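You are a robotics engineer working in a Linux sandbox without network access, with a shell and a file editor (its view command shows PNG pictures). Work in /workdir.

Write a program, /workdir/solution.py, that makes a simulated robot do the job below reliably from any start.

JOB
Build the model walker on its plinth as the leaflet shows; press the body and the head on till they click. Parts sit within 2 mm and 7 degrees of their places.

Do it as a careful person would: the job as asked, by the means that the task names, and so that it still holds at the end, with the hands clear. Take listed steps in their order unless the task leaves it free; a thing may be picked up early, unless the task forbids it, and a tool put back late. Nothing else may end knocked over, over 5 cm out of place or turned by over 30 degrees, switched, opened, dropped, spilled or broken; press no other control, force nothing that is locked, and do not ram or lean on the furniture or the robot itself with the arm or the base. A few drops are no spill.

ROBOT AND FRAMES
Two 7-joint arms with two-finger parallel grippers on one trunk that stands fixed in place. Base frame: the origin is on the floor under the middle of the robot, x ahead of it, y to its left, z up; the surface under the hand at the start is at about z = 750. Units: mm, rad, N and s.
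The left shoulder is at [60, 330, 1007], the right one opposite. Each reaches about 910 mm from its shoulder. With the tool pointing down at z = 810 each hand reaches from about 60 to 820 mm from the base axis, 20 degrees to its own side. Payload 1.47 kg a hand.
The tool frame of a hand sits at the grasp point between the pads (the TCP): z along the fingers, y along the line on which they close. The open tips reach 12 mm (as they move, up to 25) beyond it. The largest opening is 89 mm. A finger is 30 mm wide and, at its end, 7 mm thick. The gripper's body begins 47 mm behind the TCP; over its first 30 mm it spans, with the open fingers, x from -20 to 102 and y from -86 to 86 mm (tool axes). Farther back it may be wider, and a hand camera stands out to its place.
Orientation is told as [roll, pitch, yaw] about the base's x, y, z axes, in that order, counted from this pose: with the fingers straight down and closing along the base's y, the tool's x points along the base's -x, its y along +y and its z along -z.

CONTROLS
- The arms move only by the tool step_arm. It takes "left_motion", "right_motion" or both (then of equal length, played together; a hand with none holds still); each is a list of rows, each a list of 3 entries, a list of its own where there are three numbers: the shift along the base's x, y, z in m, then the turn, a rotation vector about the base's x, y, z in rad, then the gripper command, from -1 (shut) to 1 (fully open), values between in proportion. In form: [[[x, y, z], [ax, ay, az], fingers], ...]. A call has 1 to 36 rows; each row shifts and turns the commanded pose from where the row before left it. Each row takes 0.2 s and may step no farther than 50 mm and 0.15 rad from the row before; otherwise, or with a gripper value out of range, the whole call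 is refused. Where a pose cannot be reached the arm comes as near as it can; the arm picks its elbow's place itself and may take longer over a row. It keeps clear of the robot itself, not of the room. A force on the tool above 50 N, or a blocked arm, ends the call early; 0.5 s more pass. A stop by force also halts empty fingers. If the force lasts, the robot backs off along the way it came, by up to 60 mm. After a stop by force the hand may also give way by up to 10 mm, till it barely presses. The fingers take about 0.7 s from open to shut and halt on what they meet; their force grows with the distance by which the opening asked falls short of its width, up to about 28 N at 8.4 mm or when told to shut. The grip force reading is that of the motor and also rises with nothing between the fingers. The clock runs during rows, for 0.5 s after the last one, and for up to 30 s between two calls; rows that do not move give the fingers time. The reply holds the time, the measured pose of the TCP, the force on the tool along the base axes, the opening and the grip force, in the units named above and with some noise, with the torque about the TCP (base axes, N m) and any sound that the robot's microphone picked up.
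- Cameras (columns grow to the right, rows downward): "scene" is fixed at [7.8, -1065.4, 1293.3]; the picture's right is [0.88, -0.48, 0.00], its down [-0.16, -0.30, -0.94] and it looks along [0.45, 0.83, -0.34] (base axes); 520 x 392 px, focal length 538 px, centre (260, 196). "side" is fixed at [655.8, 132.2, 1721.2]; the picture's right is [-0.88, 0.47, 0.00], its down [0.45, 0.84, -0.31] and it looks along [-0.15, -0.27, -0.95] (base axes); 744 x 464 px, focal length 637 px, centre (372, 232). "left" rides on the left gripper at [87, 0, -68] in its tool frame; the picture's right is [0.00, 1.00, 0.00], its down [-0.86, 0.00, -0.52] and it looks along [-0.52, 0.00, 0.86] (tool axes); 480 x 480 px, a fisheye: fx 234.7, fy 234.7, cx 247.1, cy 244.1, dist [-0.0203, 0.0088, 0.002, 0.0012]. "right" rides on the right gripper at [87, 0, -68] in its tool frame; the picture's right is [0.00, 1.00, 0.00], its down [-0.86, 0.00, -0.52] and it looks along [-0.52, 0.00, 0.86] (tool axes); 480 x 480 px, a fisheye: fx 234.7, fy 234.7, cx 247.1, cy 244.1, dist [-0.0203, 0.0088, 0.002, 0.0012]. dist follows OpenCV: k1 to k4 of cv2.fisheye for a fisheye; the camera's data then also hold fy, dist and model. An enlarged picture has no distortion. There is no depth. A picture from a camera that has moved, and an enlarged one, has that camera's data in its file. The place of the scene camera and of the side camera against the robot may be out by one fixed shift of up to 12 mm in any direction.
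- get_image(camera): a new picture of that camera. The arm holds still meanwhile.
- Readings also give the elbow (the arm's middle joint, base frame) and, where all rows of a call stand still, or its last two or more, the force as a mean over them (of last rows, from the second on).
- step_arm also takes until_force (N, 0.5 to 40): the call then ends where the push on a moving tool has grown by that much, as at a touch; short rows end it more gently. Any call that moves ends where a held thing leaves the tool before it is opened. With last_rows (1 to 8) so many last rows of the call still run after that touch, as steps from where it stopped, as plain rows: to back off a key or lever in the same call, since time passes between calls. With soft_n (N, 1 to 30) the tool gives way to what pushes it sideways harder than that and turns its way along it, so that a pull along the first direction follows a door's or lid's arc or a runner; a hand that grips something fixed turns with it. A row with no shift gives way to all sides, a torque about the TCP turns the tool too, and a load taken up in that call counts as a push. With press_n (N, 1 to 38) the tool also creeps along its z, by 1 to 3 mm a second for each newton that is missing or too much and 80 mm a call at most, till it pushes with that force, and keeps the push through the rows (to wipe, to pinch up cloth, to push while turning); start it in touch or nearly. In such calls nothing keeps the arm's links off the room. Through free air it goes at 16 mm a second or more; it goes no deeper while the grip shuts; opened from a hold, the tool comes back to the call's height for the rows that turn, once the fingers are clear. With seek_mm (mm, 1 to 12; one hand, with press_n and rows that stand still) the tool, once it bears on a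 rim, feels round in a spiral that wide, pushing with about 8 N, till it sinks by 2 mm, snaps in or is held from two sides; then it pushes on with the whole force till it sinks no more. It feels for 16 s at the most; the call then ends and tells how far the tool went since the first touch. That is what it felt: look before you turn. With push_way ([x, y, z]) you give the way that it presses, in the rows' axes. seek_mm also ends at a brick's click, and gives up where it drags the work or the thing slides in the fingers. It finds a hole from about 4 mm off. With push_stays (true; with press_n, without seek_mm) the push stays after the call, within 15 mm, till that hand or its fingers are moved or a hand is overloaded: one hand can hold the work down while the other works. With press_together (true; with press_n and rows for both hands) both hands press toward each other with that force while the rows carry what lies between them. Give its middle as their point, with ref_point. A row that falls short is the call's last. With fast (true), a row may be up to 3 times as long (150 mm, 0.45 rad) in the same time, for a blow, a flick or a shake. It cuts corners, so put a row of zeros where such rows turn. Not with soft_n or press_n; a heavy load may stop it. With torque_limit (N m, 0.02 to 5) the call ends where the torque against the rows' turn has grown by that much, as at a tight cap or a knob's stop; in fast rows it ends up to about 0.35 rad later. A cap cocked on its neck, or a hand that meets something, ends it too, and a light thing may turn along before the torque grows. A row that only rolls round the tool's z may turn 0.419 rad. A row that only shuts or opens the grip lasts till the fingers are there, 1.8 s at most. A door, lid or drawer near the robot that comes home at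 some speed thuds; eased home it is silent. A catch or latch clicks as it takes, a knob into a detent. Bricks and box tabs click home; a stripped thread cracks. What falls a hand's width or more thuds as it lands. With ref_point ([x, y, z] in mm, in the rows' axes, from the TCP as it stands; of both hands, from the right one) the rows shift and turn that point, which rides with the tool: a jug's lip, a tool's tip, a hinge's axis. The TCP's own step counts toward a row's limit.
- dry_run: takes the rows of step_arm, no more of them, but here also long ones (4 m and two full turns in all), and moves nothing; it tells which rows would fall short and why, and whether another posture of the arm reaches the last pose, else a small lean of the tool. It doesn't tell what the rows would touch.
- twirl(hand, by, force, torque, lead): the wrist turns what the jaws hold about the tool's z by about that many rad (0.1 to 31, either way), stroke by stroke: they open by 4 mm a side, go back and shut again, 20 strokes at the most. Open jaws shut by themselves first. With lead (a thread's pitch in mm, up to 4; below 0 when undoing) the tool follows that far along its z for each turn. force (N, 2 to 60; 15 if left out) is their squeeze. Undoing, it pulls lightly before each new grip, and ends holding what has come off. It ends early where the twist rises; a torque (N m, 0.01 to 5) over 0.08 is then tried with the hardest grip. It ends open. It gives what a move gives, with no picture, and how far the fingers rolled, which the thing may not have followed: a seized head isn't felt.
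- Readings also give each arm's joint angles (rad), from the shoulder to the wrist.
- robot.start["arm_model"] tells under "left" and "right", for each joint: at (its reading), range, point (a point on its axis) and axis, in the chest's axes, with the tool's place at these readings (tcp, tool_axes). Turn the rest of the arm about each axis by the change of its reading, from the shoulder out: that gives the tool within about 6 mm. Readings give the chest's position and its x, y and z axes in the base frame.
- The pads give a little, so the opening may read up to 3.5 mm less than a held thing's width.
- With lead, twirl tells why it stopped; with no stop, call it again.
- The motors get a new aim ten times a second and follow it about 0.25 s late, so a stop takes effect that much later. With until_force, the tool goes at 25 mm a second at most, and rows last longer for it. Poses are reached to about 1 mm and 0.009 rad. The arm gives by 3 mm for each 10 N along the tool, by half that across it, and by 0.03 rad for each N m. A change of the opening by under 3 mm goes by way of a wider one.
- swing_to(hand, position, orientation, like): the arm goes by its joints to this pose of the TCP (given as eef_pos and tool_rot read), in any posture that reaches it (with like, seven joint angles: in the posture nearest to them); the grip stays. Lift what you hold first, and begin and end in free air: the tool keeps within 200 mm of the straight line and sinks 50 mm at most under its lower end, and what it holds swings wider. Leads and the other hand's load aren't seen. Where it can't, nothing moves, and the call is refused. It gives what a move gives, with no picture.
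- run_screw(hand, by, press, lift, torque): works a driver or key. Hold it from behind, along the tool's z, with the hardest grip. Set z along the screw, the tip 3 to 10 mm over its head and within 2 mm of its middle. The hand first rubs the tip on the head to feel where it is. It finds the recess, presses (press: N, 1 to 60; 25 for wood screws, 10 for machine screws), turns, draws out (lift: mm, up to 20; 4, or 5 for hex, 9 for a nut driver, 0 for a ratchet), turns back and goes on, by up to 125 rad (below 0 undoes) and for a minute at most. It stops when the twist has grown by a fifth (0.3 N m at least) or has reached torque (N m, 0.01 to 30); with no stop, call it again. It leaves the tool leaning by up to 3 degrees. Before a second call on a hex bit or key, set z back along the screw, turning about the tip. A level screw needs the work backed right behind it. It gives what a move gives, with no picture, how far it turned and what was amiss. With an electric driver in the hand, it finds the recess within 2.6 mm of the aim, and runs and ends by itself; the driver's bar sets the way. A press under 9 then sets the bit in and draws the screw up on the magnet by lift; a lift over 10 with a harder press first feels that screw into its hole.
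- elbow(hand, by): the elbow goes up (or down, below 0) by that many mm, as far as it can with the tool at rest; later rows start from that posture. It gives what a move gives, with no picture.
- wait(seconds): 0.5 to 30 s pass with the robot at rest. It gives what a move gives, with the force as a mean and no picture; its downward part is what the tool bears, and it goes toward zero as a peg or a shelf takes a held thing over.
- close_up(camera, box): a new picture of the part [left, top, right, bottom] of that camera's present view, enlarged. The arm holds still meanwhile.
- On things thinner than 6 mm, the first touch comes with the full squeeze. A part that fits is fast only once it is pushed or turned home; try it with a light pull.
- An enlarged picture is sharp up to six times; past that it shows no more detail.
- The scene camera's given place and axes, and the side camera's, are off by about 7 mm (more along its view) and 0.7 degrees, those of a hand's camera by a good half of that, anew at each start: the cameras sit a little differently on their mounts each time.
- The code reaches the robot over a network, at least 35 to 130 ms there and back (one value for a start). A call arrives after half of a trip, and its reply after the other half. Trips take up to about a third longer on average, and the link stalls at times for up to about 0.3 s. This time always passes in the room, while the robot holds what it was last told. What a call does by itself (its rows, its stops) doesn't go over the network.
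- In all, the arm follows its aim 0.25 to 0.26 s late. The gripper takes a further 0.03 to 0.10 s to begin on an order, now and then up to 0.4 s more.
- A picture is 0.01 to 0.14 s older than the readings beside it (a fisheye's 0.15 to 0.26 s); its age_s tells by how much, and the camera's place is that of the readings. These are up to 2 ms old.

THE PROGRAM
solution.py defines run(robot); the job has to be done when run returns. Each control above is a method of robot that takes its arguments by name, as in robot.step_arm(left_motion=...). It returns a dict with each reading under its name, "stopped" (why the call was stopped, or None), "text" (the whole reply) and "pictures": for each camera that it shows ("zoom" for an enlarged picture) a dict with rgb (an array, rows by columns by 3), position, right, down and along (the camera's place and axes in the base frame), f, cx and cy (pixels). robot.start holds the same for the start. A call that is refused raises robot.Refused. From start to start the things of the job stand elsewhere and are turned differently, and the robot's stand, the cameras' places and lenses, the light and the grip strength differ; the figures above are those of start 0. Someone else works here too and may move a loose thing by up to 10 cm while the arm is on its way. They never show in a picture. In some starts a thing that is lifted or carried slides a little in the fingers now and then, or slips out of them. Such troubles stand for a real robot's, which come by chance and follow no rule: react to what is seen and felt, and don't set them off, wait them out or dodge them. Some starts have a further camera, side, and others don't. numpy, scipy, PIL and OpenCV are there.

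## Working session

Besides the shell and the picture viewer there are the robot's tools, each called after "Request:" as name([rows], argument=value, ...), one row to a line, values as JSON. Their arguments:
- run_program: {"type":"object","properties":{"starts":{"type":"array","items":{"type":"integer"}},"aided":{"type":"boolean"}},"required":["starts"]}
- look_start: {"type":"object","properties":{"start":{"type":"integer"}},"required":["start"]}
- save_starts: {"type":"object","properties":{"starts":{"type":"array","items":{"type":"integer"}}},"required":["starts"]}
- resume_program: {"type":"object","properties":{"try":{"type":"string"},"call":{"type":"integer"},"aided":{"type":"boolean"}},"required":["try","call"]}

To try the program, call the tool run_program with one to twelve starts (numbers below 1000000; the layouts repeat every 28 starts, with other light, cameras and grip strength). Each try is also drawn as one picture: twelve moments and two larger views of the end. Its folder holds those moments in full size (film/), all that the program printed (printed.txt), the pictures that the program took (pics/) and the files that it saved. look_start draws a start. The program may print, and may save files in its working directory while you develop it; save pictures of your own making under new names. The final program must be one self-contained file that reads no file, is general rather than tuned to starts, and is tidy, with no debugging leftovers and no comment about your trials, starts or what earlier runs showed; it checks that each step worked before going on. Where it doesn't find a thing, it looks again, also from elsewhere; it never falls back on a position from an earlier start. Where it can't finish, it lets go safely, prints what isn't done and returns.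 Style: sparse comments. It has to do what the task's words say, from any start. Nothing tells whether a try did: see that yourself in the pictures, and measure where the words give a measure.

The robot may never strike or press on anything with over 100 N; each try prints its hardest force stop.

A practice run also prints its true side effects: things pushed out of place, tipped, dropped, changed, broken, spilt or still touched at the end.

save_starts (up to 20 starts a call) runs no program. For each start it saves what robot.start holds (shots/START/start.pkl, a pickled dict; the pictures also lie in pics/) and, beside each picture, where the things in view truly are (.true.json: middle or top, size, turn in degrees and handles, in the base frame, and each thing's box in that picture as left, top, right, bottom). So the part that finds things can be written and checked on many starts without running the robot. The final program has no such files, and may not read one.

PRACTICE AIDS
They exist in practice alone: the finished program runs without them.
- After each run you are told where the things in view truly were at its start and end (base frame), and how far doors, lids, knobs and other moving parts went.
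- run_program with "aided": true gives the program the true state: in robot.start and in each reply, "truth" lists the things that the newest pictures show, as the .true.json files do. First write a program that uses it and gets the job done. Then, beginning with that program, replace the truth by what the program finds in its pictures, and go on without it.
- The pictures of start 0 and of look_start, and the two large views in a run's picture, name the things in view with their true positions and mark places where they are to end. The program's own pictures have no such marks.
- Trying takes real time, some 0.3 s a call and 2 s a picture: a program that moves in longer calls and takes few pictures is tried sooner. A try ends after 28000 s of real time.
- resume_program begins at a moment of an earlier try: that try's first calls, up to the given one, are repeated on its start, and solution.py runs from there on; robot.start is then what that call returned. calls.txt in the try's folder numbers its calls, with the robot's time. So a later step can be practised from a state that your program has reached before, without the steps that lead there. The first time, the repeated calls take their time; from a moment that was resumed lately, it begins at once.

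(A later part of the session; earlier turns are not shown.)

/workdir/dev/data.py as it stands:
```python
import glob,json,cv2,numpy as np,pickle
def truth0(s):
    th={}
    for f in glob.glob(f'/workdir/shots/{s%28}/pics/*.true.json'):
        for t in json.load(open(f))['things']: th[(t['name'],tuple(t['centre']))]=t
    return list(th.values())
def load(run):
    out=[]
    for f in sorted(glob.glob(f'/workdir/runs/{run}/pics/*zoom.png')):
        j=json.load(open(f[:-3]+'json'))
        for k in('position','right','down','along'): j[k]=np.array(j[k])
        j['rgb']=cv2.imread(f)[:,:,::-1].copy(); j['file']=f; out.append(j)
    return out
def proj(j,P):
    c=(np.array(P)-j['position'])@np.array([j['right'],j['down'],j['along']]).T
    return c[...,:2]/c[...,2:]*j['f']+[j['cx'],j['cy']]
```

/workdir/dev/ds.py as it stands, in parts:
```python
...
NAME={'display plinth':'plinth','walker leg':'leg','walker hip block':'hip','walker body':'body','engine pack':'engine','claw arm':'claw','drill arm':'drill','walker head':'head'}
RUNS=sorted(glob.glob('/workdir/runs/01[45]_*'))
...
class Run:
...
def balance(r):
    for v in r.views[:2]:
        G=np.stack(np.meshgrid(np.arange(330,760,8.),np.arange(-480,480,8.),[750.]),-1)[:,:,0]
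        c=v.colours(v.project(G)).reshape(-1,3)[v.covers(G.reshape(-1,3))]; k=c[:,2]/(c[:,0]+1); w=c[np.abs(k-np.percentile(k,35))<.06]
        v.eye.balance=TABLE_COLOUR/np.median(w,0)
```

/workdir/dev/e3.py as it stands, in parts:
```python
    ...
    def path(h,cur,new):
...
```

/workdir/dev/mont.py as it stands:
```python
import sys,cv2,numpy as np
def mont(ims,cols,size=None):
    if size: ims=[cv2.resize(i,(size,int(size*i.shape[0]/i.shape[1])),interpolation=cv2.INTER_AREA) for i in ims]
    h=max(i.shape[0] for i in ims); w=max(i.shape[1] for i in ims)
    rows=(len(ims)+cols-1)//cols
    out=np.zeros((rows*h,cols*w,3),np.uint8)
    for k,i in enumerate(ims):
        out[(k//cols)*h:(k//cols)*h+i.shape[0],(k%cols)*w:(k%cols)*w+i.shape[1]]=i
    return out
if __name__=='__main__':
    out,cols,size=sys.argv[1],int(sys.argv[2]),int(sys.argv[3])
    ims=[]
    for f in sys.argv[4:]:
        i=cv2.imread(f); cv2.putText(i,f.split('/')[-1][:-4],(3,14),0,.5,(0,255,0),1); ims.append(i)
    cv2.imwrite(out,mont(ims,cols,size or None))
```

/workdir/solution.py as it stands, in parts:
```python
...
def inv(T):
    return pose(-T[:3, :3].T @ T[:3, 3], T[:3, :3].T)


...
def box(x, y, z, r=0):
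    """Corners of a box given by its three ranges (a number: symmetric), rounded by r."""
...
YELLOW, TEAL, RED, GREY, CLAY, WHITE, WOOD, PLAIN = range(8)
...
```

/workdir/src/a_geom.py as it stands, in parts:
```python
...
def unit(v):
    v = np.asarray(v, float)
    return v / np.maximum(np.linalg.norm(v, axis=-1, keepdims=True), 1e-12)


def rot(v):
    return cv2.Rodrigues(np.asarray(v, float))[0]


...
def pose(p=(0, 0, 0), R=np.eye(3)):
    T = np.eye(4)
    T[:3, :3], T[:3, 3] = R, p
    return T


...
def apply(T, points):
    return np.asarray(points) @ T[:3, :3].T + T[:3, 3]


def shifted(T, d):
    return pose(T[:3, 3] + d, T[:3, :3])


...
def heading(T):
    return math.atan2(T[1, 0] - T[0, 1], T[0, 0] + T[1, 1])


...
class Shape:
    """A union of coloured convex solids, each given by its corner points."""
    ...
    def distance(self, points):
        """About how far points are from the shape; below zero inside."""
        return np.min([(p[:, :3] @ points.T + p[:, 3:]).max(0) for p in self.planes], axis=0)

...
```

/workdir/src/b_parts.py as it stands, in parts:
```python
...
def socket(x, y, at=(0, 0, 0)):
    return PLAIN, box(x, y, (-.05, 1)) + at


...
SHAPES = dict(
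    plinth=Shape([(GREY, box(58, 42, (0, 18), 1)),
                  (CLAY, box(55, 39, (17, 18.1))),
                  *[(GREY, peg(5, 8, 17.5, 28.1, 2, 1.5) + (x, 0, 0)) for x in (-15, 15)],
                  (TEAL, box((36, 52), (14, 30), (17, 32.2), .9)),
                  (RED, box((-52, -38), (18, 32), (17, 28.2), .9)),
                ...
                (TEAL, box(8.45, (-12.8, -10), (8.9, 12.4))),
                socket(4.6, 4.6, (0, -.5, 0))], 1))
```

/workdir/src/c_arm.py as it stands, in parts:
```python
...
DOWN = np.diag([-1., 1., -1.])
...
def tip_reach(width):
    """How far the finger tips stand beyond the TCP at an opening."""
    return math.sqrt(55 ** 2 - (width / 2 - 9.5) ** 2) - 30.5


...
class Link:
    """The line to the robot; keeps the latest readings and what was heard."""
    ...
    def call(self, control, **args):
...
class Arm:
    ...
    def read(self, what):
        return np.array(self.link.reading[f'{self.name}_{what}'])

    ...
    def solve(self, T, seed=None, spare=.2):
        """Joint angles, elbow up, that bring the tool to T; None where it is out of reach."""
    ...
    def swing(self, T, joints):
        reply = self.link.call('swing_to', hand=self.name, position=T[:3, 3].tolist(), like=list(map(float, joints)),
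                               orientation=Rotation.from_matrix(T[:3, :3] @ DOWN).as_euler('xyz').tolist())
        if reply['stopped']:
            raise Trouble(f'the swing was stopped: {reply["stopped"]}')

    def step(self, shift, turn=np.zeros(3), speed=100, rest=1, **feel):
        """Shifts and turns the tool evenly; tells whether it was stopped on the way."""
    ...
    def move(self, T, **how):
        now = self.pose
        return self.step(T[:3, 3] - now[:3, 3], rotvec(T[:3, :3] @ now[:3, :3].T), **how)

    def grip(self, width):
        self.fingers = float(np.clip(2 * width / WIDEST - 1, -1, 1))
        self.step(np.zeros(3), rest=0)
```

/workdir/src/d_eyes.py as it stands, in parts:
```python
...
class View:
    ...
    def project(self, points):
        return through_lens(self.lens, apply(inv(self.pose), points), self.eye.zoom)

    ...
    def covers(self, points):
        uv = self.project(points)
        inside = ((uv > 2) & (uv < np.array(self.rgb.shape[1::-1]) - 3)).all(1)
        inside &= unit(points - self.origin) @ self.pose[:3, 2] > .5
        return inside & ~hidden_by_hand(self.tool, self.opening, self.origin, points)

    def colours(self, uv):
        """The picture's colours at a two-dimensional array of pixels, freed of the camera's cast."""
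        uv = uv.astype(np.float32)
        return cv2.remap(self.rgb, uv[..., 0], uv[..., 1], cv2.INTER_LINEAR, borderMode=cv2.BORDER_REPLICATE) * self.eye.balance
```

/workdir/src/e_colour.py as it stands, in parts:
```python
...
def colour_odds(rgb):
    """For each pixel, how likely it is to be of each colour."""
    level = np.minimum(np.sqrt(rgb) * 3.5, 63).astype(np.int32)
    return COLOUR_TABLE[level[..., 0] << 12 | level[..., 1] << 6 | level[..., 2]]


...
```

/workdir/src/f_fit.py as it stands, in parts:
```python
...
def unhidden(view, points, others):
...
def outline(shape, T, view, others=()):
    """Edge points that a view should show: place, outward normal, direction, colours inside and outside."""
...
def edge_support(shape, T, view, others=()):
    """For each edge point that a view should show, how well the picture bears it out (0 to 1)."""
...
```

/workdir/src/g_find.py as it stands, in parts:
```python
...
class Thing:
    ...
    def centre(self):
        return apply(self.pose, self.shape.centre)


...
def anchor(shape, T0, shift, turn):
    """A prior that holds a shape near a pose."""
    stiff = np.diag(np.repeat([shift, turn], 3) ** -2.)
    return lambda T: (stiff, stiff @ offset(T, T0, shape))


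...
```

View /tmp/rec28.png

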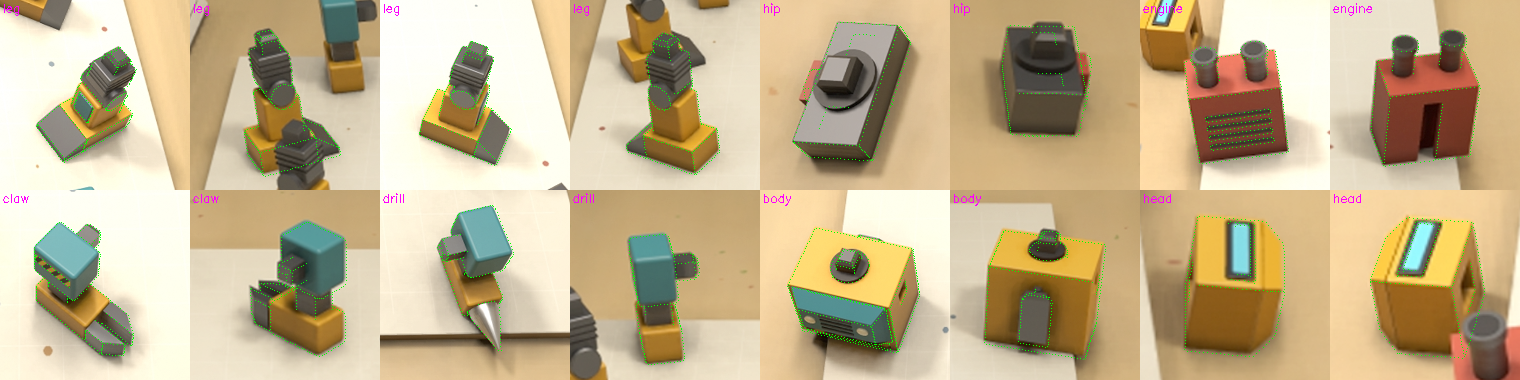

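View /tmp/rec32.png

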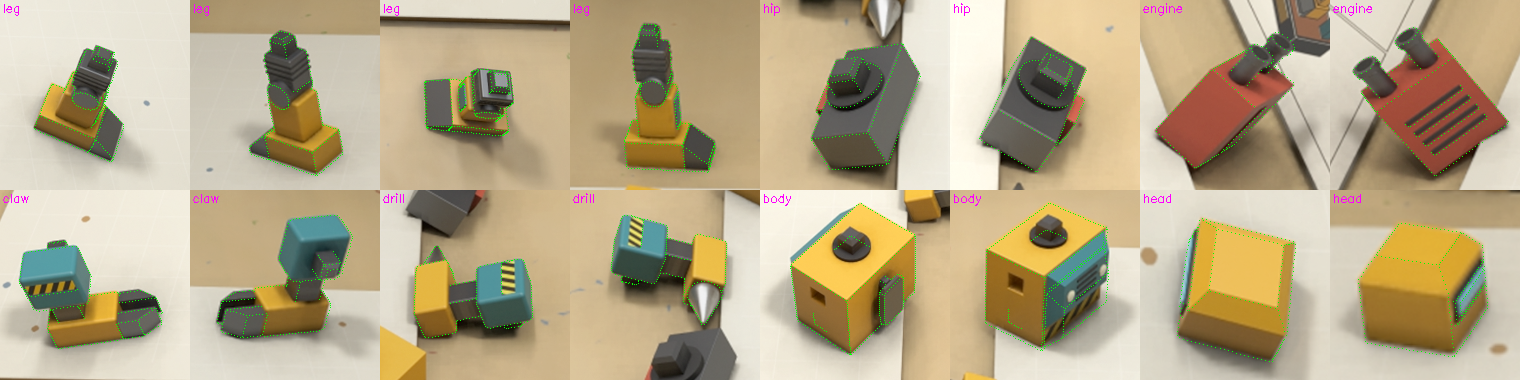

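```bash
cd /workdir && cat > dev/m3.py <<'EOF'
def run(robot):
    L=Link(robot); A={h:Arm(L,h) for h in('left','right')}
    t=robot.start['truth']; t=t if isinstance(t,list) else t['things']
    p=[x for x in t if 'plinth' in x['name']][0]; print(p)
    c=np.array(p['centre']); yaw=np.radians(p['yaw']); z0=p['foot_top_z'][0]
    h='left' if c[1]>0 else 'right'; a=A[h]; o=A['right' if h=='left' else 'left']
    T=pose([560,345*o.side,1125],rot(Z*-np.pi/2*o.side)@rot(-Y*.17)@DOWN); o.swing(T,o.solve(T))
    best=None
    for k in (0,1):
        G=pose([c[0],c[1],z0+19.5+tip_reach(16)],rot(Z*(yaw+k*np.pi))@DOWN); q=a.solve(shifted(G,Z*80))
        if q is not None and (best is None or abs(q[6])<abs(best[1][6])): best=G,q
    G,q=best; a.grip(36); a.swing(shifted(G,Z*80),q); a.move(G,speed=50); a.grip(0); print('open',a.opening)
    a.step(Z*90,speed=60,rest=4); print('force',a.read('wrist_force'),L.reading.get(h+'_mean force'),a.read('wrist_torque'),a.opening)
    L.call('get_image',camera=h)
    a.step(np.array([-70.,0,0]),Z*.7*(1 if q[6]>0 else -1),speed=60)
    print(a.step(-Z*110,speed=25,until_force=5),a.pose[:3,3]); a.grip(36); a.step(Z*120)
    L.call('get_image',camera=h)
EOF
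cat src/a_geom.py src/c_arm.py dev/m3.py > solution.py; python - <<'EOF'
import sys; sys.path.insert(0,'/workdir/dev')
from data import truth0
for s in range(28):
    T=truth0(s); T=T if isinstance(T,list) else list(T.values())
    p=[t for t in T if 'plinth' in t['name']][0]
    d=min(((t['centre'][0]-p['centre'][0]+70)**2+(t['centre'][1]-p['centre'][1])**2)**.5 for t in T if t is not p and 'board' not in t['name'] and 'leaflet' not in t['name'])
    print(s,p['centre'],p['yaw'],p['tilt'],round(d))
EOF
```

```text
0 [541.0, 130.0, 775.0] 76.0 0 103
1 [543.0, -106.0, 775.0] -162.0 0 141
2 [577.0, 76.0, 775.0] 73.0 0 68
3 [589.0, -158.0, 775.0] -174.0 0 99
4 [538.0, -260.0, 773.0] -12.0 6 204
5 [678.0, -55.0, 775.0] 36.0 0 165
6 [501.0, -91.0, 775.0] -92.0 0 220
7 [663.0, -45.0, 775.0] 154.0 0 84
8 [441.0, 10.0, 771.0] 84.0 6 137
9 [738.0, -108.0, 775.0] -171.0 0 49
10 [597.0, 142.0, 775.0] 64.0 7 86
11 [480.0, 86.0, 775.0] -17.0 0 171
12 [510.0, 192.0, 775.0] 171.0 0 116
13 [464.0, 276.0, 773.0] 15.0 6 101
14 [570.0, -48.0, 775.0] -134.0 0 137
15 [571.0, -68.0, 775.0] 105.0 0 61
16 [584.0, -10.0, 775.0] -19.0 0 138
17 [494.0, 47.0, 775.0] -45.0 0 176
18 [647.0, -90.0, 775.0] -49.0 0 113
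19 [607.0, -153.0, 775.0] -92.0 0 43
20 [484.0, 44.0, 775.0] -35.0 0 132
21 [470.0, -119.0, 775.0] 174.0 0 68
22 [524.0, -108.0, 775.0] -15.0 0 242
23 [396.0, -217.0, 766.0] -88.0 0 186
24 [472.0, 158.0, 766.0] 82.0 0 237
25 [691.0, -148.0, 775.0] 9.0 0 112
26 [510.0, -101.0, 773.0] -161.0 6 105
27 [527.0, 19.0, 774.0] -94.0 11 121
```

Request:
run_program(starts=[4,27,23], aided=true)

```text
start 4: the program ran to its end; ended at 26 s after 12 calls; force stops 0; side effects: none; picture: runs/016_start4/film.png
truly, at the start (base frame, mm): display plinth middle [538.0, -260.0, 773.0], turned -12.0 degrees; walker leg middle [729.0, -194.0, 792.0], turned 62.0 degrees; walker leg middle [667.0, -359.0, 783.0], turned -95.0 degrees; walker hip block middle [547.0, -40.0, 770.0], turned -105.0 degrees; engine pack middle [841.0, -6.0, 778.0], turned 41.0 degrees; claw arm middle [754.0, 131.0, 784.0], turned -79.0 degrees; drill arm middle [540.0, 28.0, 761.0], turned -1.0 degrees; walker body middle [591.0, 114.0, 785.0], turned 52.0 degrees; walker head middle [672.0, -267.0, 769.0], turned -105.0 degrees; cream project board middle [694.0, -73.0, 754.0], turned -91.0 degrees
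truly, at the end (base frame, mm): display plinth middle [468.0, -260.0, 766.0], turned 28.0 degrees; walker leg middle [729.0, -194.0, 792.0], turned 62.0 degrees; walker leg middle [667.0, -359.0, 783.0], turned -95.0 degrees; walker hip block middle [547.0, -40.0, 770.0], turned -105.0 degrees; engine pack middle [841.0, -6.0, 778.0], turned 41.0 degrees; claw arm middle [754.0, 131.0, 784.0], turned -79.0 degrees; drill arm middle [540.0, 28.0, 761.0], turned -1.0 degrees; walker body middle [591.0, 114.0, 785.0], turned 52.0 degrees; walker head middle [672.0, -267.0, 769.0], turned -105.0 degrees; cream project board middle [694.0, -73.0, 754.0], turned -91.0 degrees
{'name': 'display plinth', 'centre': [538.0, -260.0, 773.0], 'size': [116.0, 84.0, 32.0], 'yaw': -12.0, 'tilt': 6, 'foot_top_z': [750.0, 795.0]}
open 16.0
force [ 0.1  0.6 -3.1] [-0.03, 0.19, -2.68] [-0.01 -0.01 -0.03] 16.0
True [ 467.4 -260.   799.6]

start 27: the program ran to its end; ended at 26 s after 12 calls; force stops 0; side effects: none; picture: runs/016_start27/film.png
truly, at the start (base frame, mm): display plinth middle [527.0, 19.0, 774.0], turned -94.0 degrees; walker leg middle [648.0, -61.0, 792.0], turned -169.0 degrees; walker leg middle [634.0, -132.0, 792.0], turned 23.0 degrees; walker hip block middle [593.0, -214.0, 774.0], turned 134.0 degrees; engine pack middle [596.0, 265.0, 779.0], turned -78.0 degrees; claw arm middle [487.0, -98.0, 774.0], turned 72.0 degrees; drill arm middle [647.0, -305.0, 775.0], turned 97.0 degrees; walker body middle [746.0, 213.0, 785.0], turned 44.0 degrees; walker head middle [726.0, -62.0, 769.0], turned -117.0 degrees; cream project board middle [663.0, 9.0, 754.0], turned -91.0 degrees
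truly, at the end (base frame, mm): display plinth middle [457.0, 20.0, 766.0], turned -134.0 degrees; walker leg middle [648.0, -61.0, 792.0], turned -169.0 degrees; walker leg middle [634.0, -132.0, 792.0], turned 23.0 degrees; walker hip block middle [593.0, -214.0, 774.0], turned 134.0 degrees; engine pack middle [596.0, 265.0, 779.0], turned -78.0 degrees; claw arm middle [487.0, -98.0, 774.0], turned 72.0 degrees; drill arm middle [647.0, -305.0, 775.0], turned 97.0 degrees; walker body middle [746.0, 212.0, 785.0], turned 44.0 degrees; walker head middle [726.0, -62.0, 769.0], turned -117.0 degrees; cream project board middle [663.0, 9.0, 754.0], turned -91.0 degrees
{'name': 'display plinth', 'centre': [527.0, 19.0, 774.0], 'size': [116.0, 84.0, 32.0], 'yaw': -94.0, 'tilt': 11, 'foot_top_z': [750.0, 798.0]}
open 15.9
force [ 0.1 -0.1 -3.7] [-0.28, -0.16, -2.91] [ 0.02 -0.03 -0.02] 15.9
True [457.1  19.5 793.4]

start 23: the program ran to its end; ended at 28 s after 12 calls; force stops 0; side effects: none; picture: runs/016_start23/film.png
truly, at the start (base frame, mm): display plinth middle [396.0, -217.0, 766.0], turned -88.0 degrees; walker leg middle [672.0, 92.0, 792.0], turned 106.0 degrees; walker leg middle [527.0, -88.0, 792.0], turned 23.0 degrees; walker hip block middle [564.0, -274.0, 774.0], turned -75.0 degrees; engine pack middle [531.0, -159.0, 782.0], turned 52.0 degrees; claw arm middle [704.0, -208.0, 784.0], turned 103.0 degrees; drill arm middle [705.0, -348.0, 784.0], turned -34.0 degrees; walker body middle [540.0, -15.0, 785.0], turned -66.0 degrees; walker head middle [472.0, -332.0, 766.0], turned -134.0 degrees; cream project board middle [616.0, -134.0, 754.0], turned -91.0 degrees
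truly, at the end (base frame, mm): display plinth middle [326.0, -216.0, 766.0], turned -128.0 degrees; walker leg middle [672.0, 92.0, 792.0], turned 106.0 degrees; walker leg middle [527.0, -88.0, 792.0], turned 23.0 degrees; walker hip block middle [564.0, -274.0, 774.0], turned -75.0 degrees; engine pack middle [531.0, -159.0, 782.0], turned 52.0 degrees; claw arm middle [704.0, -208.0, 784.0], turned 103.0 degrees; drill arm middle [705.0, -348.0, 784.0], turned -34.0 degrees; walker body middle [540.0, -15.0, 785.0], turned -66.0 degrees; walker head middle [472.0, -332.0, 766.0], turned -134.0 degrees; cream project board middle [616.0, -134.0, 754.0], turned -91.0 degrees
{'name': 'display plinth', 'centre': [396.0, -217.0, 766.0], 'size': [116.0, 84.0, 32.0], 'yaw': -88.0, 'tilt': 0, 'foot_top_z': [750.0, 782.0]}
open 16.3
force [-0.3 -0.3 -2.5] [-0.14, 0.02, -2.84] [ 0.   -0.02 -0.02] 16.3
True [ 325.2 -217.4  794.1]
```

```bash
cd /workdir && cat > /tmp/v.py <<'EOF'
exec(open('/workdir/dev/ds.py').read())
CAL=pickle.load(open('/workdir/dev/cal.pkl','rb'))
rows=[]
for d in [RUNS[0],RUNS[6]]:
    r=Run(d); balance(r)
    for h,e in r.eyes.items(): e.error,e.zoom,e.doubt=CAL[d][h]
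    row=[]
    for v in r.views[:2]: row.append(v.rgb[:,:,::-1])
    G=np.stack(np.meshgrid(np.arange(1020,240,-3.25),np.arange(620,-620,-2.),[755.],indexing='ij'),-1)[:,:,0]
    row.append(np.vstack([np.clip(v.colours(v.project(G)),0,255).astype(np.uint8)[:,:,::-1] for v in r.views[:2]]))
    rows.append(np.hstack(row))
    print(r.start,[t for t in r.truth if t['name'] not in NAME])
cv2.imwrite('/tmp/v.png',np.vstack(rows))
EOF
python /tmp/v.py; python - <<'EOF'
import json,glob
j=json.load(open(glob.glob('/workdir/shots/0/pics/*side.true.json')[0])); print(j if isinstance(j,dict) and len(str(j))<3500 else str(j)[:3500])
EOF
```

```text
28 [{'name': 'cream project board', 'centre': [600.0, -79.0, 754.0], 'size': [480.0, 260.0, 9.0], 'yaw': -90.0, 'tilt': 0, 'foot_top_z': [750.0, 759.0]}, {'name': 'leaflet', 'centre': [868.0, -180.0, 883.0], 'size': [420.0, 193.0, 265.0], 'yaw': -93.0, 'tilt': 0, 'foot_top_z': [750.0, 1015.0]}]
36 [{'name': 'cream project board', 'centre': [607.0, -19.0, 754.0], 'size': [480.0, 260.0, 9.0], 'yaw': -90.0, 'tilt': 0, 'foot_top_z': [750.0, 759.0]}, {'name': 'leaflet', 'centre': [871.0, -49.0, 883.0], 'size': [420.0, 193.0, 265.0], 'yaw': -89.0, 'tilt': 0, 'foot_top_z': [750.0, 1015.0]}]
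{'time_s': 0.0, 'things': [{'name': 'display plinth', 'centre': [541.0, 130.0, 775.0], 'size': [116.0, 84.0, 32.0], 'yaw': 76.0, 'tilt': 0, 'foot_top_z': [759.0, 791.0], 'box': [401, 351, 479, 446]}, {'name': 'walker leg', 'centre': [689.0, -221.0, 792.0], 'size': [23.0, 42.0, 67.0], 'yaw': -62.0, 'tilt': 0, 'foot_top_z': [759.0, 826.0], 'box': [230, 226, 260, 256]}, {'name': 'walker leg', 'centre': [674.0, -140.0, 792.0], 'size': [23.0, 42.0, 67.0], 'yaw': 63.0, 'tilt': 0, 'foot_top_z': [759.0, 826.0], 'box': [262, 267, 290, 289]}, {'name': 'walker hip block', 'centre': [372.0, -290.0, 765.0], 'size': [49.0, 30.0, 31.0], 'yaw': -94.0, 'tilt': 0, 'foot_top_z': [750.0, 781.0], 'box': [387, 106, 414, 140]}, {'name': 'engine pack', 'centre': [483.0, -30.0, 782.0], 'size': [34.0, 21.0, 47.0], 'yaw': -170.0, 'tilt': 0, 'foot_top_z': [759.0, 806.0], 'box': [407, 269, 434, 297]}, {'name': 'claw arm', 'centre': [585.0, -242.0, 784.0], 'size': [29.0, 49.0, 51.0], 'yaw': 48.0, 'tilt': 0, 'foot_top_z': [759.0, 810.0], 'box': [284, 181, 316, 206]}, {'name': 'drill arm', 'centre': [666.0, -304.0, 784.0], 'size': [29.0, 51.0, 51.0], 'yaw': 13.0, 'tilt': 0, 'foot_top_z': [759.0, 810.0], 'box': [224, 179, 248, 207]}, {'name': 'walker body', 'centre': [486.0, -197.0, 785.0], 'size': [50.0, 48.0, 52.0], 'yaw': -15.0, 'tilt': 0, 'foot_top_z': [759.0, 811.0], 'box': [349, 173, 385, 210]}, {'name': 'walker head', 'centre': [449.0, 29.0, 761.0], 'size': [24.0, 23.0, 21.0], 'yaw': 83.0, 'tilt': 90, 'foot_top_z': [750.0, 773.0], 'box': [448, 298, 467, 319]}, {'name': 'cream project board', 'centre': [600.0, -79.0, 754.0], 'size': [480.0, 260.0, 9.0], 'yaw': -90.0, 'tilt': 0, 'foot_top_z': [750.0, 759.0], 'box': [197, 133, 491, 464]}]}
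```

View /tmp/v.png

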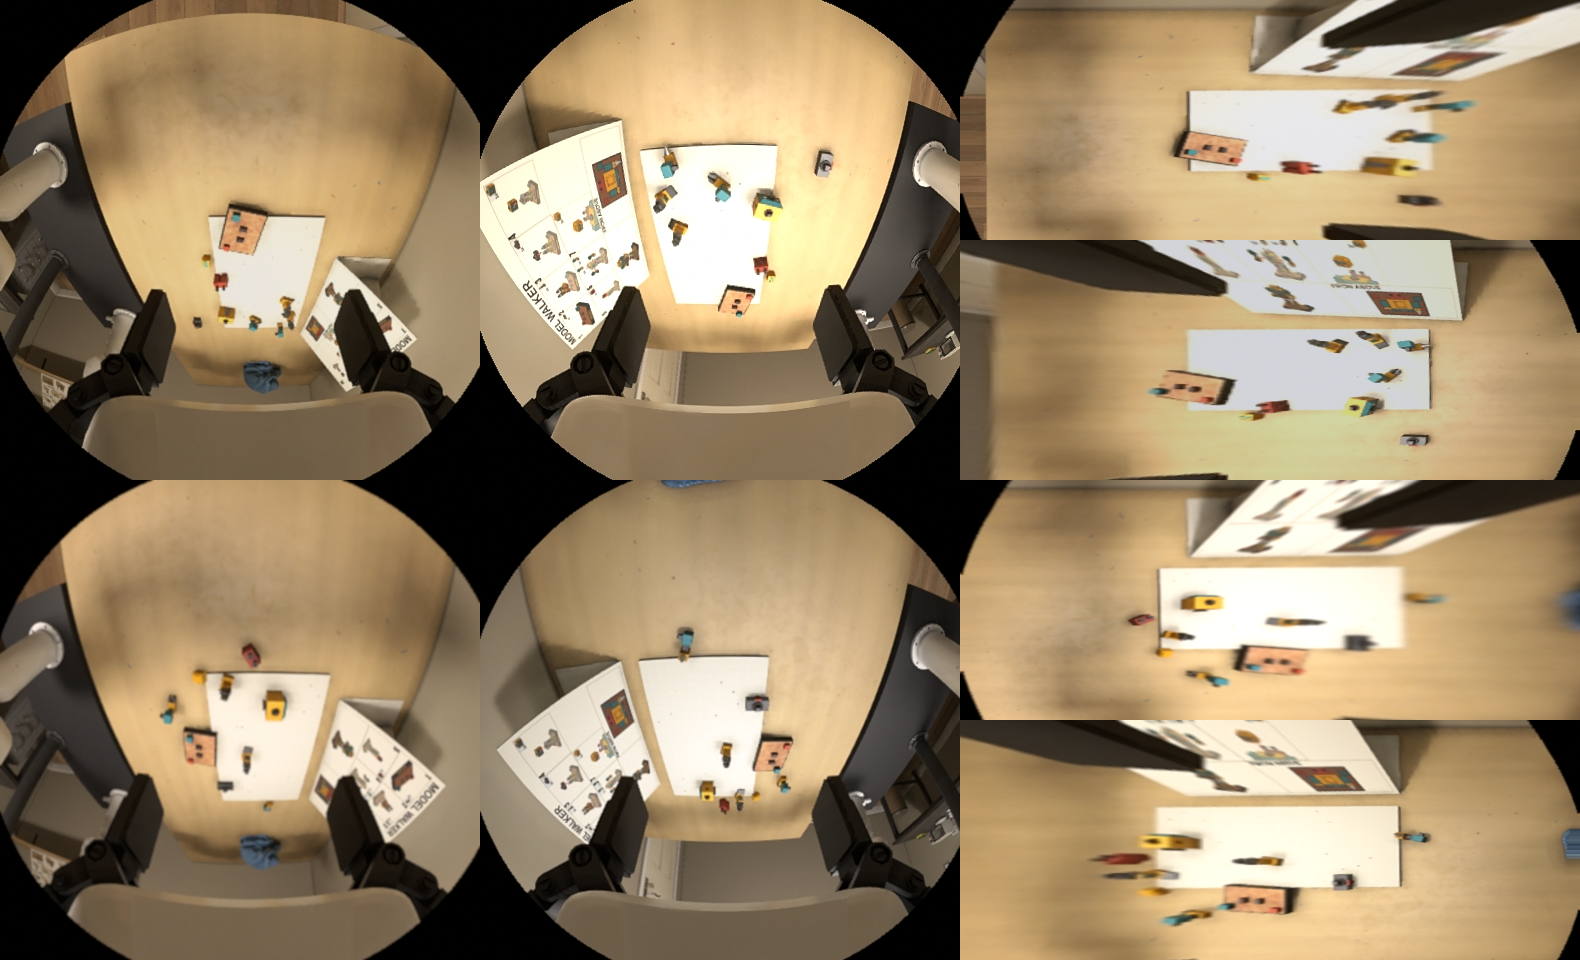

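```bash
cd /workdir && python - <<'EOF'
s=open('src/b_parts.py').read()
s=s.replace("""                socket(4.6, 4.6, (0, -.5, 0))], 1))""","""                socket(4.6, 4.6, (0, -.5, 0))], 1),
    board=Shape([(WHITE, box(240, 130, (0, 9)))], 8),
    leaflet=Shape([(WHITE, np.vstack([box(210, (0, 2), (0, 0)), box(210, (134, 136), (265, 265))]))], 8))""")
open('src/b_parts.py','w').write(s)
EOF
cat > src/h_room.py <<'EOF'


# ---------------------------------------------------------------- the table and what is on it

TABLE_HEIGHT = 750
CELL = 4
MAP = np.stack(np.meshgrid(np.arange(300, 960, CELL), np.arange(-640, 640, CELL), [0.], indexing='ij'), -1)[:, :, 0]


def balance_colours(view):
    """Takes the camera's colour cast from the bare table top."""
    points = (MAP[8:110:2, 40:-40:2] + TABLE_HEIGHT * Z).reshape(-1, 3)
    colours = view.colours(view.project(points[view.covers(points)][None]))[0]
    blue = colours[:, 2] / (colours[:, 0] + 1)
    wood = colours[np.abs(blue - np.percentile(blue, 35)) < .06]
    view.eye.balance = view.eye.balance * TABLE_COLOUR / np.median(wood, axis=0)


def from_above(view, height, others=()):
    """A view spread out on the map, and where it tells anything."""
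    points = MAP + np.asarray(height)[..., None] * Z
    seen = unhidden(view, points.reshape(-1, 3), others).reshape(MAP.shape[:2])
    return view.colours(view.project(points)), seen


def find_sheet(kind, views, rim, edge_height, others=()):
    """Finds a white sheet by its rim, which is given as points with their inward directions."""
    slopes = []
    for view in views:
        colours, seen = from_above(view, TABLE_HEIGHT + edge_height)
        for other in others:
            seen &= other.shape.distance(apply(inv(other.pose), MAP.reshape(-1, 3) + other.centre[2] * Z)).reshape(seen.shape) > 6
        blue = cv2.GaussianBlur(np.log(colours[..., 2] + 10), (0, 0), .8)
        slopes.append(np.array(np.gradient(blue)) * seen)
    slope = np.sum(slopes, axis=0)
    slope *= np.minimum(1, .15 / (np.linalg.norm(slope, axis=0) + 1e-6))
    best, n = (-np.inf, None), math.ceil(np.abs(rim[0]).max() * 1.2 / CELL)
    for yaw in np.radians(np.arange(-130, -50, 1.5)):
        points, inward = (v @ rot(Z * yaw).T for v in rim)
        kernel = np.zeros((2, 2 * n + 1, 2 * n + 1), np.float32)
        kernel[:, *(points[:, :2] / CELL + n).round().astype(int).T] = inward[:, :2].T
        score = sum(cv2.filter2D(s.astype(np.float32), -1, k, borderType=cv2.BORDER_CONSTANT) for s, k in zip(slope, kernel))
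        if score.max() > best[0]:
            best = score.max(), pose(MAP.reshape(-1, 3)[score.argmax()] + TABLE_HEIGHT * Z, rot(Z * yaw))
    shape = SHAPES[kind]
    level = anchor(shape, best[1], (30, 30, 1.5), (1e-3, 1e-3, .1))
    return Thing(kind, fit(shape, best[1], views, (16, 12, 8, 5, 4), prior=level)[0], views)


def rim_of(*sides):
    """Points along straight sides, with the direction to their left."""
    ends = np.array(sides, float)
    ends = np.concatenate([ends, np.zeros((len(ends), 2, 1))], 2)
    points = [np.linspace(a, b, int(np.linalg.norm(b - a) / CELL)) for a, b in ends]
    return np.vstack(points), np.vstack([np.tile(np.cross(Z, unit(b - a)), (len(p), 1)) for (a, b), p in zip(ends, points)])


BOARD_RIM = rim_of(*itertools.pairwise([(-240, -130), (240, -130), (240, 130), (-240, 130), (-240, -130)]))
LEAFLET_RIM = rim_of(*itertools.pairwise([(-210, 16), (-210, 0), (210, 0), (210, 16)]))
EOF
cat > /tmp/t.py <<'EOF'
exec(open('/workdir/dev/ds.py').read())
CAL=pickle.load(open('/workdir/dev/cal.pkl','rb')); ims=[]
for d in RUNS:
    r=Run(d)
    for h,e in r.eyes.items(): e.error,e.zoom,e.doubt=CAL[d][h]
    V=r.views[:2]
    for v in V: balance_colours(v)
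    t0=time.time(); b=find_sheet('board',V,BOARD_RIM,9); l=find_sheet('leaflet',V,LEAFLET_RIM,1,[b])
    tb=[t for t in r.truth if 'board' in t['name']]; tl=[t for t in r.truth if 'leaflet' in t['name']]
    print(r.start,'%.1f'%(time.time()-t0),[((b.centre-t['centre']).round(1),round(np.degrees(heading(b.pose))-t['yaw'],1)) for t in tb],[((apply(l.pose,(0,96.5,132.5))-t['centre']).round(1),round(np.degrees(heading(l.pose))-t['yaw'],1)) for t in tl],[round(np.concatenate([edge_support(x.shape,x.pose,v) for v in V]).mean(),2) for x in (b,l)])
    if len(ims)<6:
      for v in V:
        im=v.rgb[:,:,::-1].copy()
        for x in (b,l):
            for p in v.project(outline(x.shape,x.pose,v)[0]): im[int(p[1]+.5),int(p[0]+.5)]=(255,0,0)
        ims.append(im)
cv2.imwrite('/tmp/v.png',np.vstack([np.hstack(ims[0::2]),np.hstack(ims[1::2])]))
EOF
python --version; python /tmp/t.py
```

```text
Python 3.13.15Traceback (most recent call last):
  File "/tmp/t.py", line 8, in <module>
    t0=time.time(); b=find_sheet('board',V,BOARD_RIM,9); l=find_sheet('leaflet',V,LEAFLET_RIM,1,[b])
                      ~~~~~~~~~~^^^^^^^^^^^^^^^^^^^^^^^
  File "/workdir/src/h_room.py", line 47, in find_sheet
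    return Thing(kind, fit(shape, best[1], views, (16, 12, 8, 5, 4), prior=level)[0], views)
                       ~~~^^^^^^^^^^^^^^^^^^^^^^^^^^^^^^^^^^^^^^^^^^^^^^^^^^^^^^^
  File "/workdir/src/f_fit.py", line 93, in fit
    H, g = prior(T) if prior else (0, 0)
           ~~~~~^^^
  File "/workdir/src/g_find.py", line 78, in <lambda>
    return lambda T: (stiff, stiff @ offset(T, T0, shape))
                             ~~~~~~^~~~~~~~~~~~~~~~~~~~~~
ValueError: matmul: Input operand 1 has a mismatch in its core dimension 0, with gufunc signature (n?,k),(k,m?)->(n?,m?) (size 6 is different from 18)
```

```bash
cd /workdir && sed -i 's/    stiff = np.diag(np.repeat(\[shift, turn\], 3) \*\* -2.)/    stiff = np.diag(np.r_[np.ones(3) * shift, np.ones(3) * turn] ** -2)/' src/g_find.py && python /tmp/t.py
```

```text
28 0.8 [(array([-0.9,  1.8, -0.8]), np.float64(0.5))] [(array([1.8, 0.3, 3.5]), np.float64(-0.4))] [np.float64(0.69), np.float64(0.62)]
32 0.7 [(array([ 0.2,  2. , -2.4]), np.float64(-0.1))] [(array([ 3.8, -0.2,  1.7]), np.float64(-0.4))] [np.float64(0.65), np.float64(0.71)]
39 0.8 [(array([-0.5, -0.2, -0.6]), np.float64(0.0))] [(array([ 2.4, -0.6,  1.6]), np.float64(-0.0))] [np.float64(0.64), np.float64(0.47)]
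33 0.8 [(array([ 0.9, -0.9, -0.3]), np.float64(-0.0))] [(array([ 6.6,  0.2, -0.5]), np.float64(-0.2))] [np.float64(0.66), np.float64(0.53)]
34 1.3 [(array([ 0.7,  1.7, -1.3]), np.float64(-0.6))] [(array([ 4.4, -0.5,  0.9]), np.float64(0.2))] [np.float64(0.79), np.float64(0.57)]
35 0.9 [(array([ 0.2,  1.3, -0.5]), np.float64(0.3))] [(array([ 2.9, -0.9,  1.6]), np.float64(-0.1))] [np.float64(0.71), np.float64(0.59)]
36 0.8 [(array([-0.2,  0.7,  0.5]), np.float64(0.5))] [(array([4.1, 1.3, 0.9]), np.float64(0.0))] [np.float64(0.69), np.float64(0.48)]
37 0.8 [(array([-1.5, -1.7, -0.6]), np.float64(0.4))] [(array([ 3. , -1. ,  0.1]), np.float64(-0.1))] [np.float64(0.66), np.float64(0.55)]
38 0.8 [(array([-0.5, -0.5, -1. ]), np.float64(-0.0))] [(array([ 4.1, -1.8, -2.1]), np.float64(-0.4))] [np.float64(0.65), np.float64(0.66)]
40 0.8 [(array([ 0.4, -1.2, -1.1]), np.float64(-0.4))] [(array([ 3. , -2.2, -0.5]), np.float64(-0.3))] [np.float64(0.64), np.float64(0.5)]
41 0.8 [(array([-0.1,  0.5, -0.5]), np.float64(-0.3))] [(array([ 3.8,  1.6, -0.4]), np.float64(-0.3))] [np.float64(0.59), np.float64(0.5)]
42 0.8 [(array([ 0.2, -1.7, -0.6]), np.float64(-0.6))] [(array([ 7. , -2.4, -1.3]), np.float64(0.3))] [np.float64(0.55), np.float64(0.55)]
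43 1.0 [(array([ 0.6,  0.8, -1.5]), np.float64(0.0))] [(array([ 2.7, -1.4,  1.3]), np.float64(-0.4))] [np.float64(0.75), np.float64(0.53)]
44 0.9 [(array([-0.5,  1.3,  0.1]), np.float64(-0.5))] [(array([ 5.4,  0.8, -1.4]), np.float64(0.4))] [np.float64(0.64), np.float64(0.52)]
45 1.0 [(array([-0.2,  1.6,  0.4]), np.float64(-0.0))] [(array([ 3.3,  1.1, -0.2]), np.float64(0.1))] [np.float64(0.63), np.float64(0.53)]
```

View /tmp/v.png

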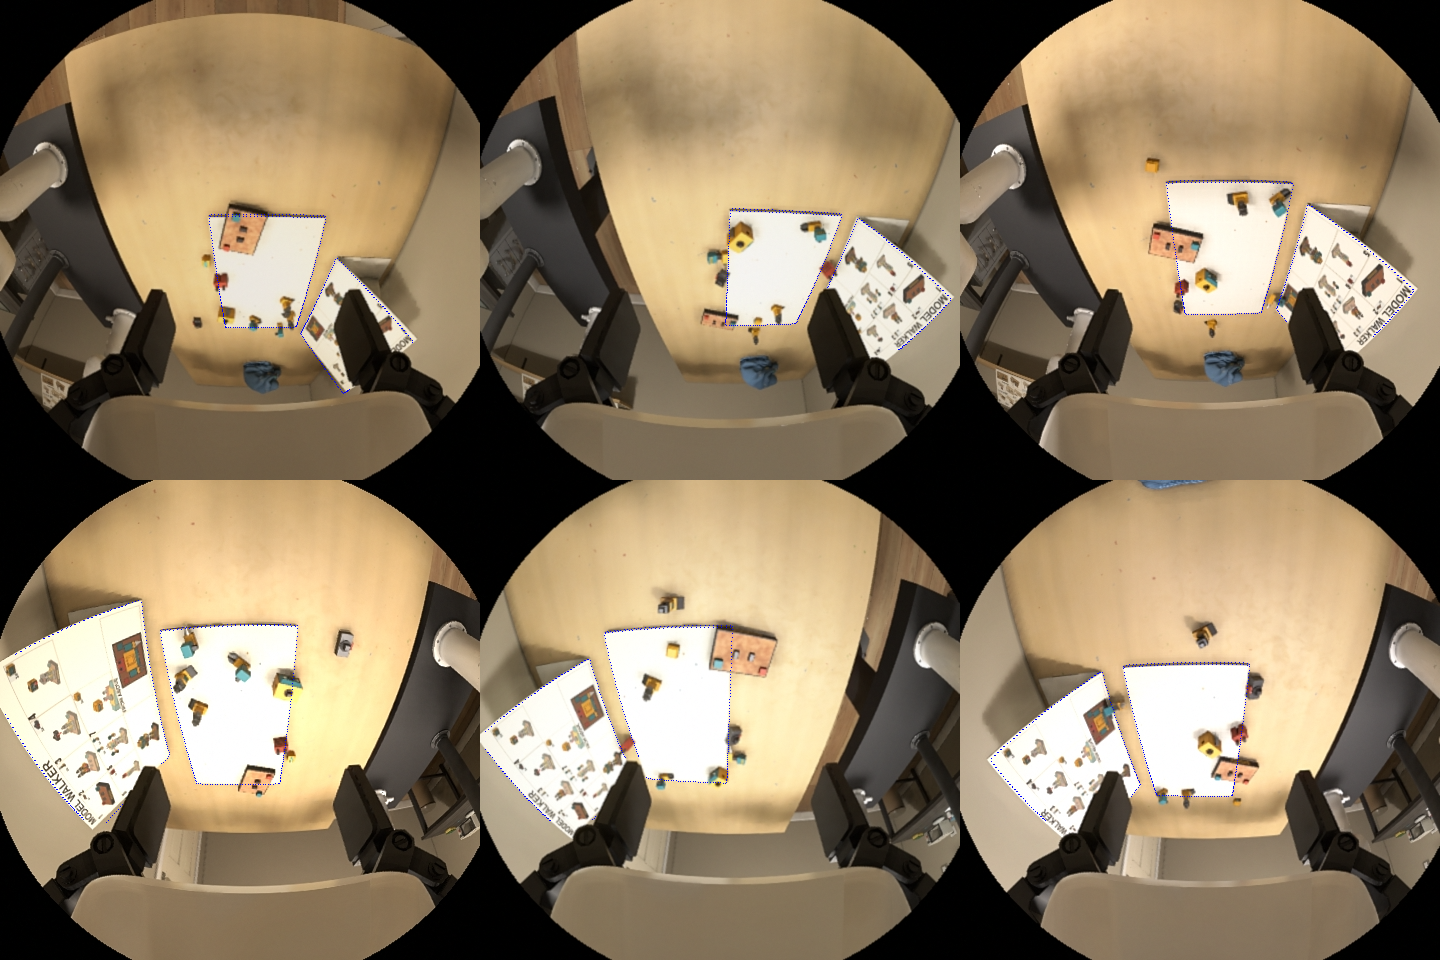

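```bash
cd /workdir && python - <<'EOF'
s=open('src/h_room.py').read()
s=s.replace("(30, 30, 1.5)","(30, 30, .5)")
s+='''

class Room:
    """What is known to be on the table."""

    def __init__(self):
        self.table, self.board, self.leaflet = TABLE_HEIGHT, None, None
        self.things, self.strangers = [], []

    def find_sheets(self, views):
        self.board = find_sheet('board', views, BOARD_RIM, 9)
        self.leaflet = find_sheet('leaflet', views, LEAFLET_RIM, 1, [self.board])
        self.table = self.board.pose[2, 3]

    def besides(self, *things):
        return [t for t in self.things + [self.leaflet] if t and t not in things]

    def floor(self, points, margin=0):
        if self.board is None:
            return np.full(points.shape[:-1], self.table + 4.5 + 4.5 * np.sign(margin))
        local = np.abs(apply(inv(self.board.pose), points)[..., :2])
        return self.table + 9 * (local < np.add((240, 130), margin)).all(-1)

    def unrest(self, shape, T):
        """How far a pose would float above the floor, or (below zero) sink into it."""
        points = apply(T, shape.hull)
        return min(0, (points[:, 2] - self.floor(points, -4)).min()) + max(0, (points[:, 2] - self.floor(points, 4)).min())

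    def likelihood(self, shape, T):
        off = self.unrest(shape, T)
        return np.interp(off, (-8, -2.5, 3, 10), (.5, 1, 1, .8))

    def spots(self, views, colours=(YELLOW, TEAL, RED, GREY, CLAY), known=()):
        """Places where all views show colours that no known thing explains, the clearest first."""
        height, maps = self.floor(MAP) + 11, []
        for view in views:
            rgb, seen = from_above(view, height, [t for t in (*known, self.leaflet) if t])
            maps.append(np.where(seen, colour_odds(rgb)[..., colours].sum(-1), np.nan))
        count = np.isfinite(maps).sum(0)
        strength = np.nan_to_num(np.fmin.reduce(maps)) * np.where(count < len(views), .6, 1)
        for thing in known:
            near = np.linalg.norm(MAP[..., :2] - thing.centre[:2], axis=-1) < thing.shape.radius + 5
            strength[near] *= thing.shape.distance(apply(inv(thing.pose), MAP[near] + height[near][:, None] * Z)) > 4
        strength = cv2.GaussianBlur(strength.astype(np.float32), (0, 0), 8 / CELL)
        peaks = (strength > .15) & (strength >= cv2.dilate(strength, np.ones((9, 9))))
        points = (MAP + (height + 6)[..., None] * Z)[peaks]
        return points[np.argsort(-strength[peaks])], np.sort(strength[peaks])[::-1], strength
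'''
open('src/h_room.py','w').write(s)
EOF
cat > /tmp/t.py <<'EOF'
exec(open('/workdir/dev/ds.py').read())
CAL=pickle.load(open('/workdir/dev/cal.pkl','rb')); ims=[]
for d in RUNS:
    r=Run(d)
    for h,e in r.eyes.items(): e.error,e.zoom,e.doubt=CAL[d][h]
    V=r.views[:2]
    for v in V: balance_colours(v)
    room=Room(); room.find_sheets(V); t0=time.time()
    P,S,M=room.spots(V); dt=time.time()-t0
    out=[]
    for t in r.parts:
        D=np.linalg.norm(P[:,:2]-t['centre'][:2],axis=1); i=D.argmin(); out.append('%s %d/%.2f'%(NAME[t['name']][:3],D[i],S[i]))
    fp=[(int(p[0]),int(p[1]),round(float(s),2)) for p,s in zip(P,S) if min(np.linalg.norm(p[:2]-t['centre'][:2])-SHAPES[NAME[t['name']]].radius for t in r.parts)>0]
    print(r.start,'%.1f'%dt,' '.join(out),len(fp),fp[:4])
    im=cv2.cvtColor((M*255).astype(np.uint8),cv2.COLOR_GRAY2BGR)
    for t in r.parts: cv2.circle(im,(int((t['centre'][1]+640)/4),int((t['centre'][0]-300)/4)),1,(0,0,255),-1)
    ims.append(im[::-1,::-1])
cv2.imwrite('/tmp/v.png',np.vstack([np.hstack(ims[i:i+5]) for i in (0,5,10)]))
EOF
python /tmp/t.py
```

```text
28 0.1 pli 9/0.84 leg 7/0.53 leg 6/0.80 hip 2/0.75 eng 2/0.93 cla 10/0.71 dri 16/0.44 bod 15/0.83 hea 3/0.41 593 [(936, -48, 0.56), (680, 580, 0.54), (728, 636, 0.5), (764, 616, 0.5)]
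32 0.1 pli 21/0.97 leg 5/0.77 leg 10/0.67 hip 4/0.84 eng 2/0.94 cla 11/0.66 dri 12/0.80 bod 9/0.96 hea 5/0.55 11 [(728, -640, 0.6), (812, 636, 0.39), (724, 632, 0.37), (956, -280, 0.25)]
39 0.1 pli 40/0.90 leg 4/0.77 leg 5/0.81 hip 4/0.86 eng 1/0.94 cla 15/0.64 dri 22/0.49 bod 8/0.92 hea 3/0.82 6 [(628, -592, 0.64), (956, 120, 0.52), (956, -176, 0.29), (956, -236, 0.26)]
33 0.1 pli 10/0.83 leg 17/0.65 leg 2/0.80 hip 3/0.91 eng 2/0.90 cla 3/0.69 dri 15/0.75 bod 11/0.87 hea 5/0.56 7 [(640, -564, 1.0), (672, -560, 1.0), (744, -640, 0.6), (676, -640, 0.6)]
34 0.1 pli 25/0.93 leg 4/0.45 leg 16/0.57 hip 7/0.91 eng 2/0.95 cla 7/0.69 dri 9/0.67 bod 3/0.97 hea 6/0.38 23 [(680, 540, 0.62), (616, 540, 0.62), (956, 20, 0.59), (772, 628, 0.52)]
35 0.1 pli 15/0.95 leg 5/0.88 leg 5/0.73 hip 2/0.89 eng 4/0.93 cla 12/0.70 dri 19/0.70 bod 17/0.86 hea 1/0.66 20 [(612, 540, 0.79), (588, 572, 0.72), (680, 536, 0.65), (440, 568, 0.62)]
36 0.1 pli 18/0.97 leg 15/0.55 leg 8/0.40 hip 1/0.85 eng 3/0.93 cla 6/0.72 dri 8/0.63 bod 2/0.98 hea 1/0.85 6 [(616, -596, 0.63), (592, -640, 0.6), (648, -640, 0.6), (936, 88, 0.56)]
37 0.1 pli 4/0.98 leg 3/0.72 leg 4/0.88 hip 3/0.95 eng 3/0.93 cla 5/0.60 dri 11/0.42 bod 4/0.99 hea 2/0.68 6 [(644, -628, 0.6), (672, -616, 0.6), (956, -176, 0.41), (916, -200, 0.39)]
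38 0.1 pli 22/0.90 leg 7/0.68 leg 7/0.75 hip 3/0.86 eng 2/0.97 cla 8/0.52 dri 17/0.60 bod 18/0.54 hea 2/0.26 18 [(644, 588, 0.56), (700, 636, 0.56), (784, 608, 0.56), (792, 636, 0.56)]
40 0.1 pli 20/0.99 leg 5/0.73 leg 2/0.77 hip 5/0.94 eng 1/0.91 cla 9/0.56 dri 9/0.80 bod 6/0.96 hea 2/0.53 12 [(624, -592, 0.65), (592, -640, 0.6), (644, -640, 0.6), (956, -136, 0.49)]
41 0.1 pli 19/1.00 leg 7/0.82 leg 5/0.75 hip 7/0.86 eng 1/0.92 cla 7/0.86 dri 17/0.62 bod 8/0.92 hea 5/0.66 9 [(616, -556, 0.99), (696, -640, 0.6), (616, -640, 0.6), (956, -104, 0.52)]
42 0.1 pli 30/0.95 leg 8/0.65 leg 0/0.78 hip 6/0.95 eng 4/0.95 cla 11/0.65 dri 19/0.49 bod 13/0.83 hea 5/0.87 6 [(640, -640, 0.6), (688, -636, 0.6), (956, -156, 0.45), (852, -196, 0.35)]
43 0.1 pli 17/0.90 leg 7/0.78 leg 27/0.66 hip 1/0.83 eng 2/0.91 cla 9/0.61 dri 8/0.60 bod 10/0.95 hea 2/0.62 12 [(628, -640, 0.59), (924, 64, 0.54), (956, -292, 0.41), (956, -252, 0.41)]
44 0.1 pli 24/0.78 leg 4/0.57 leg 7/0.76 hip 1/0.92 eng 2/0.94 cla 19/0.88 dri 16/0.73 bod 14/0.87 hea 4/0.60 6 [(688, -620, 0.6), (628, -624, 0.6), (820, -144, 0.33), (860, -220, 0.25)]
45 0.1 pli 19/0.83 leg 11/0.80 leg 7/0.78 hip 6/0.80 eng 1/0.93 cla 6/0.83 dri 17/0.79 bod 12/0.93 hea 3/0.69 14 [(620, -560, 1.0), (696, -640, 0.6), (628, -640, 0.6), (564, -628, 0.6)]
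```

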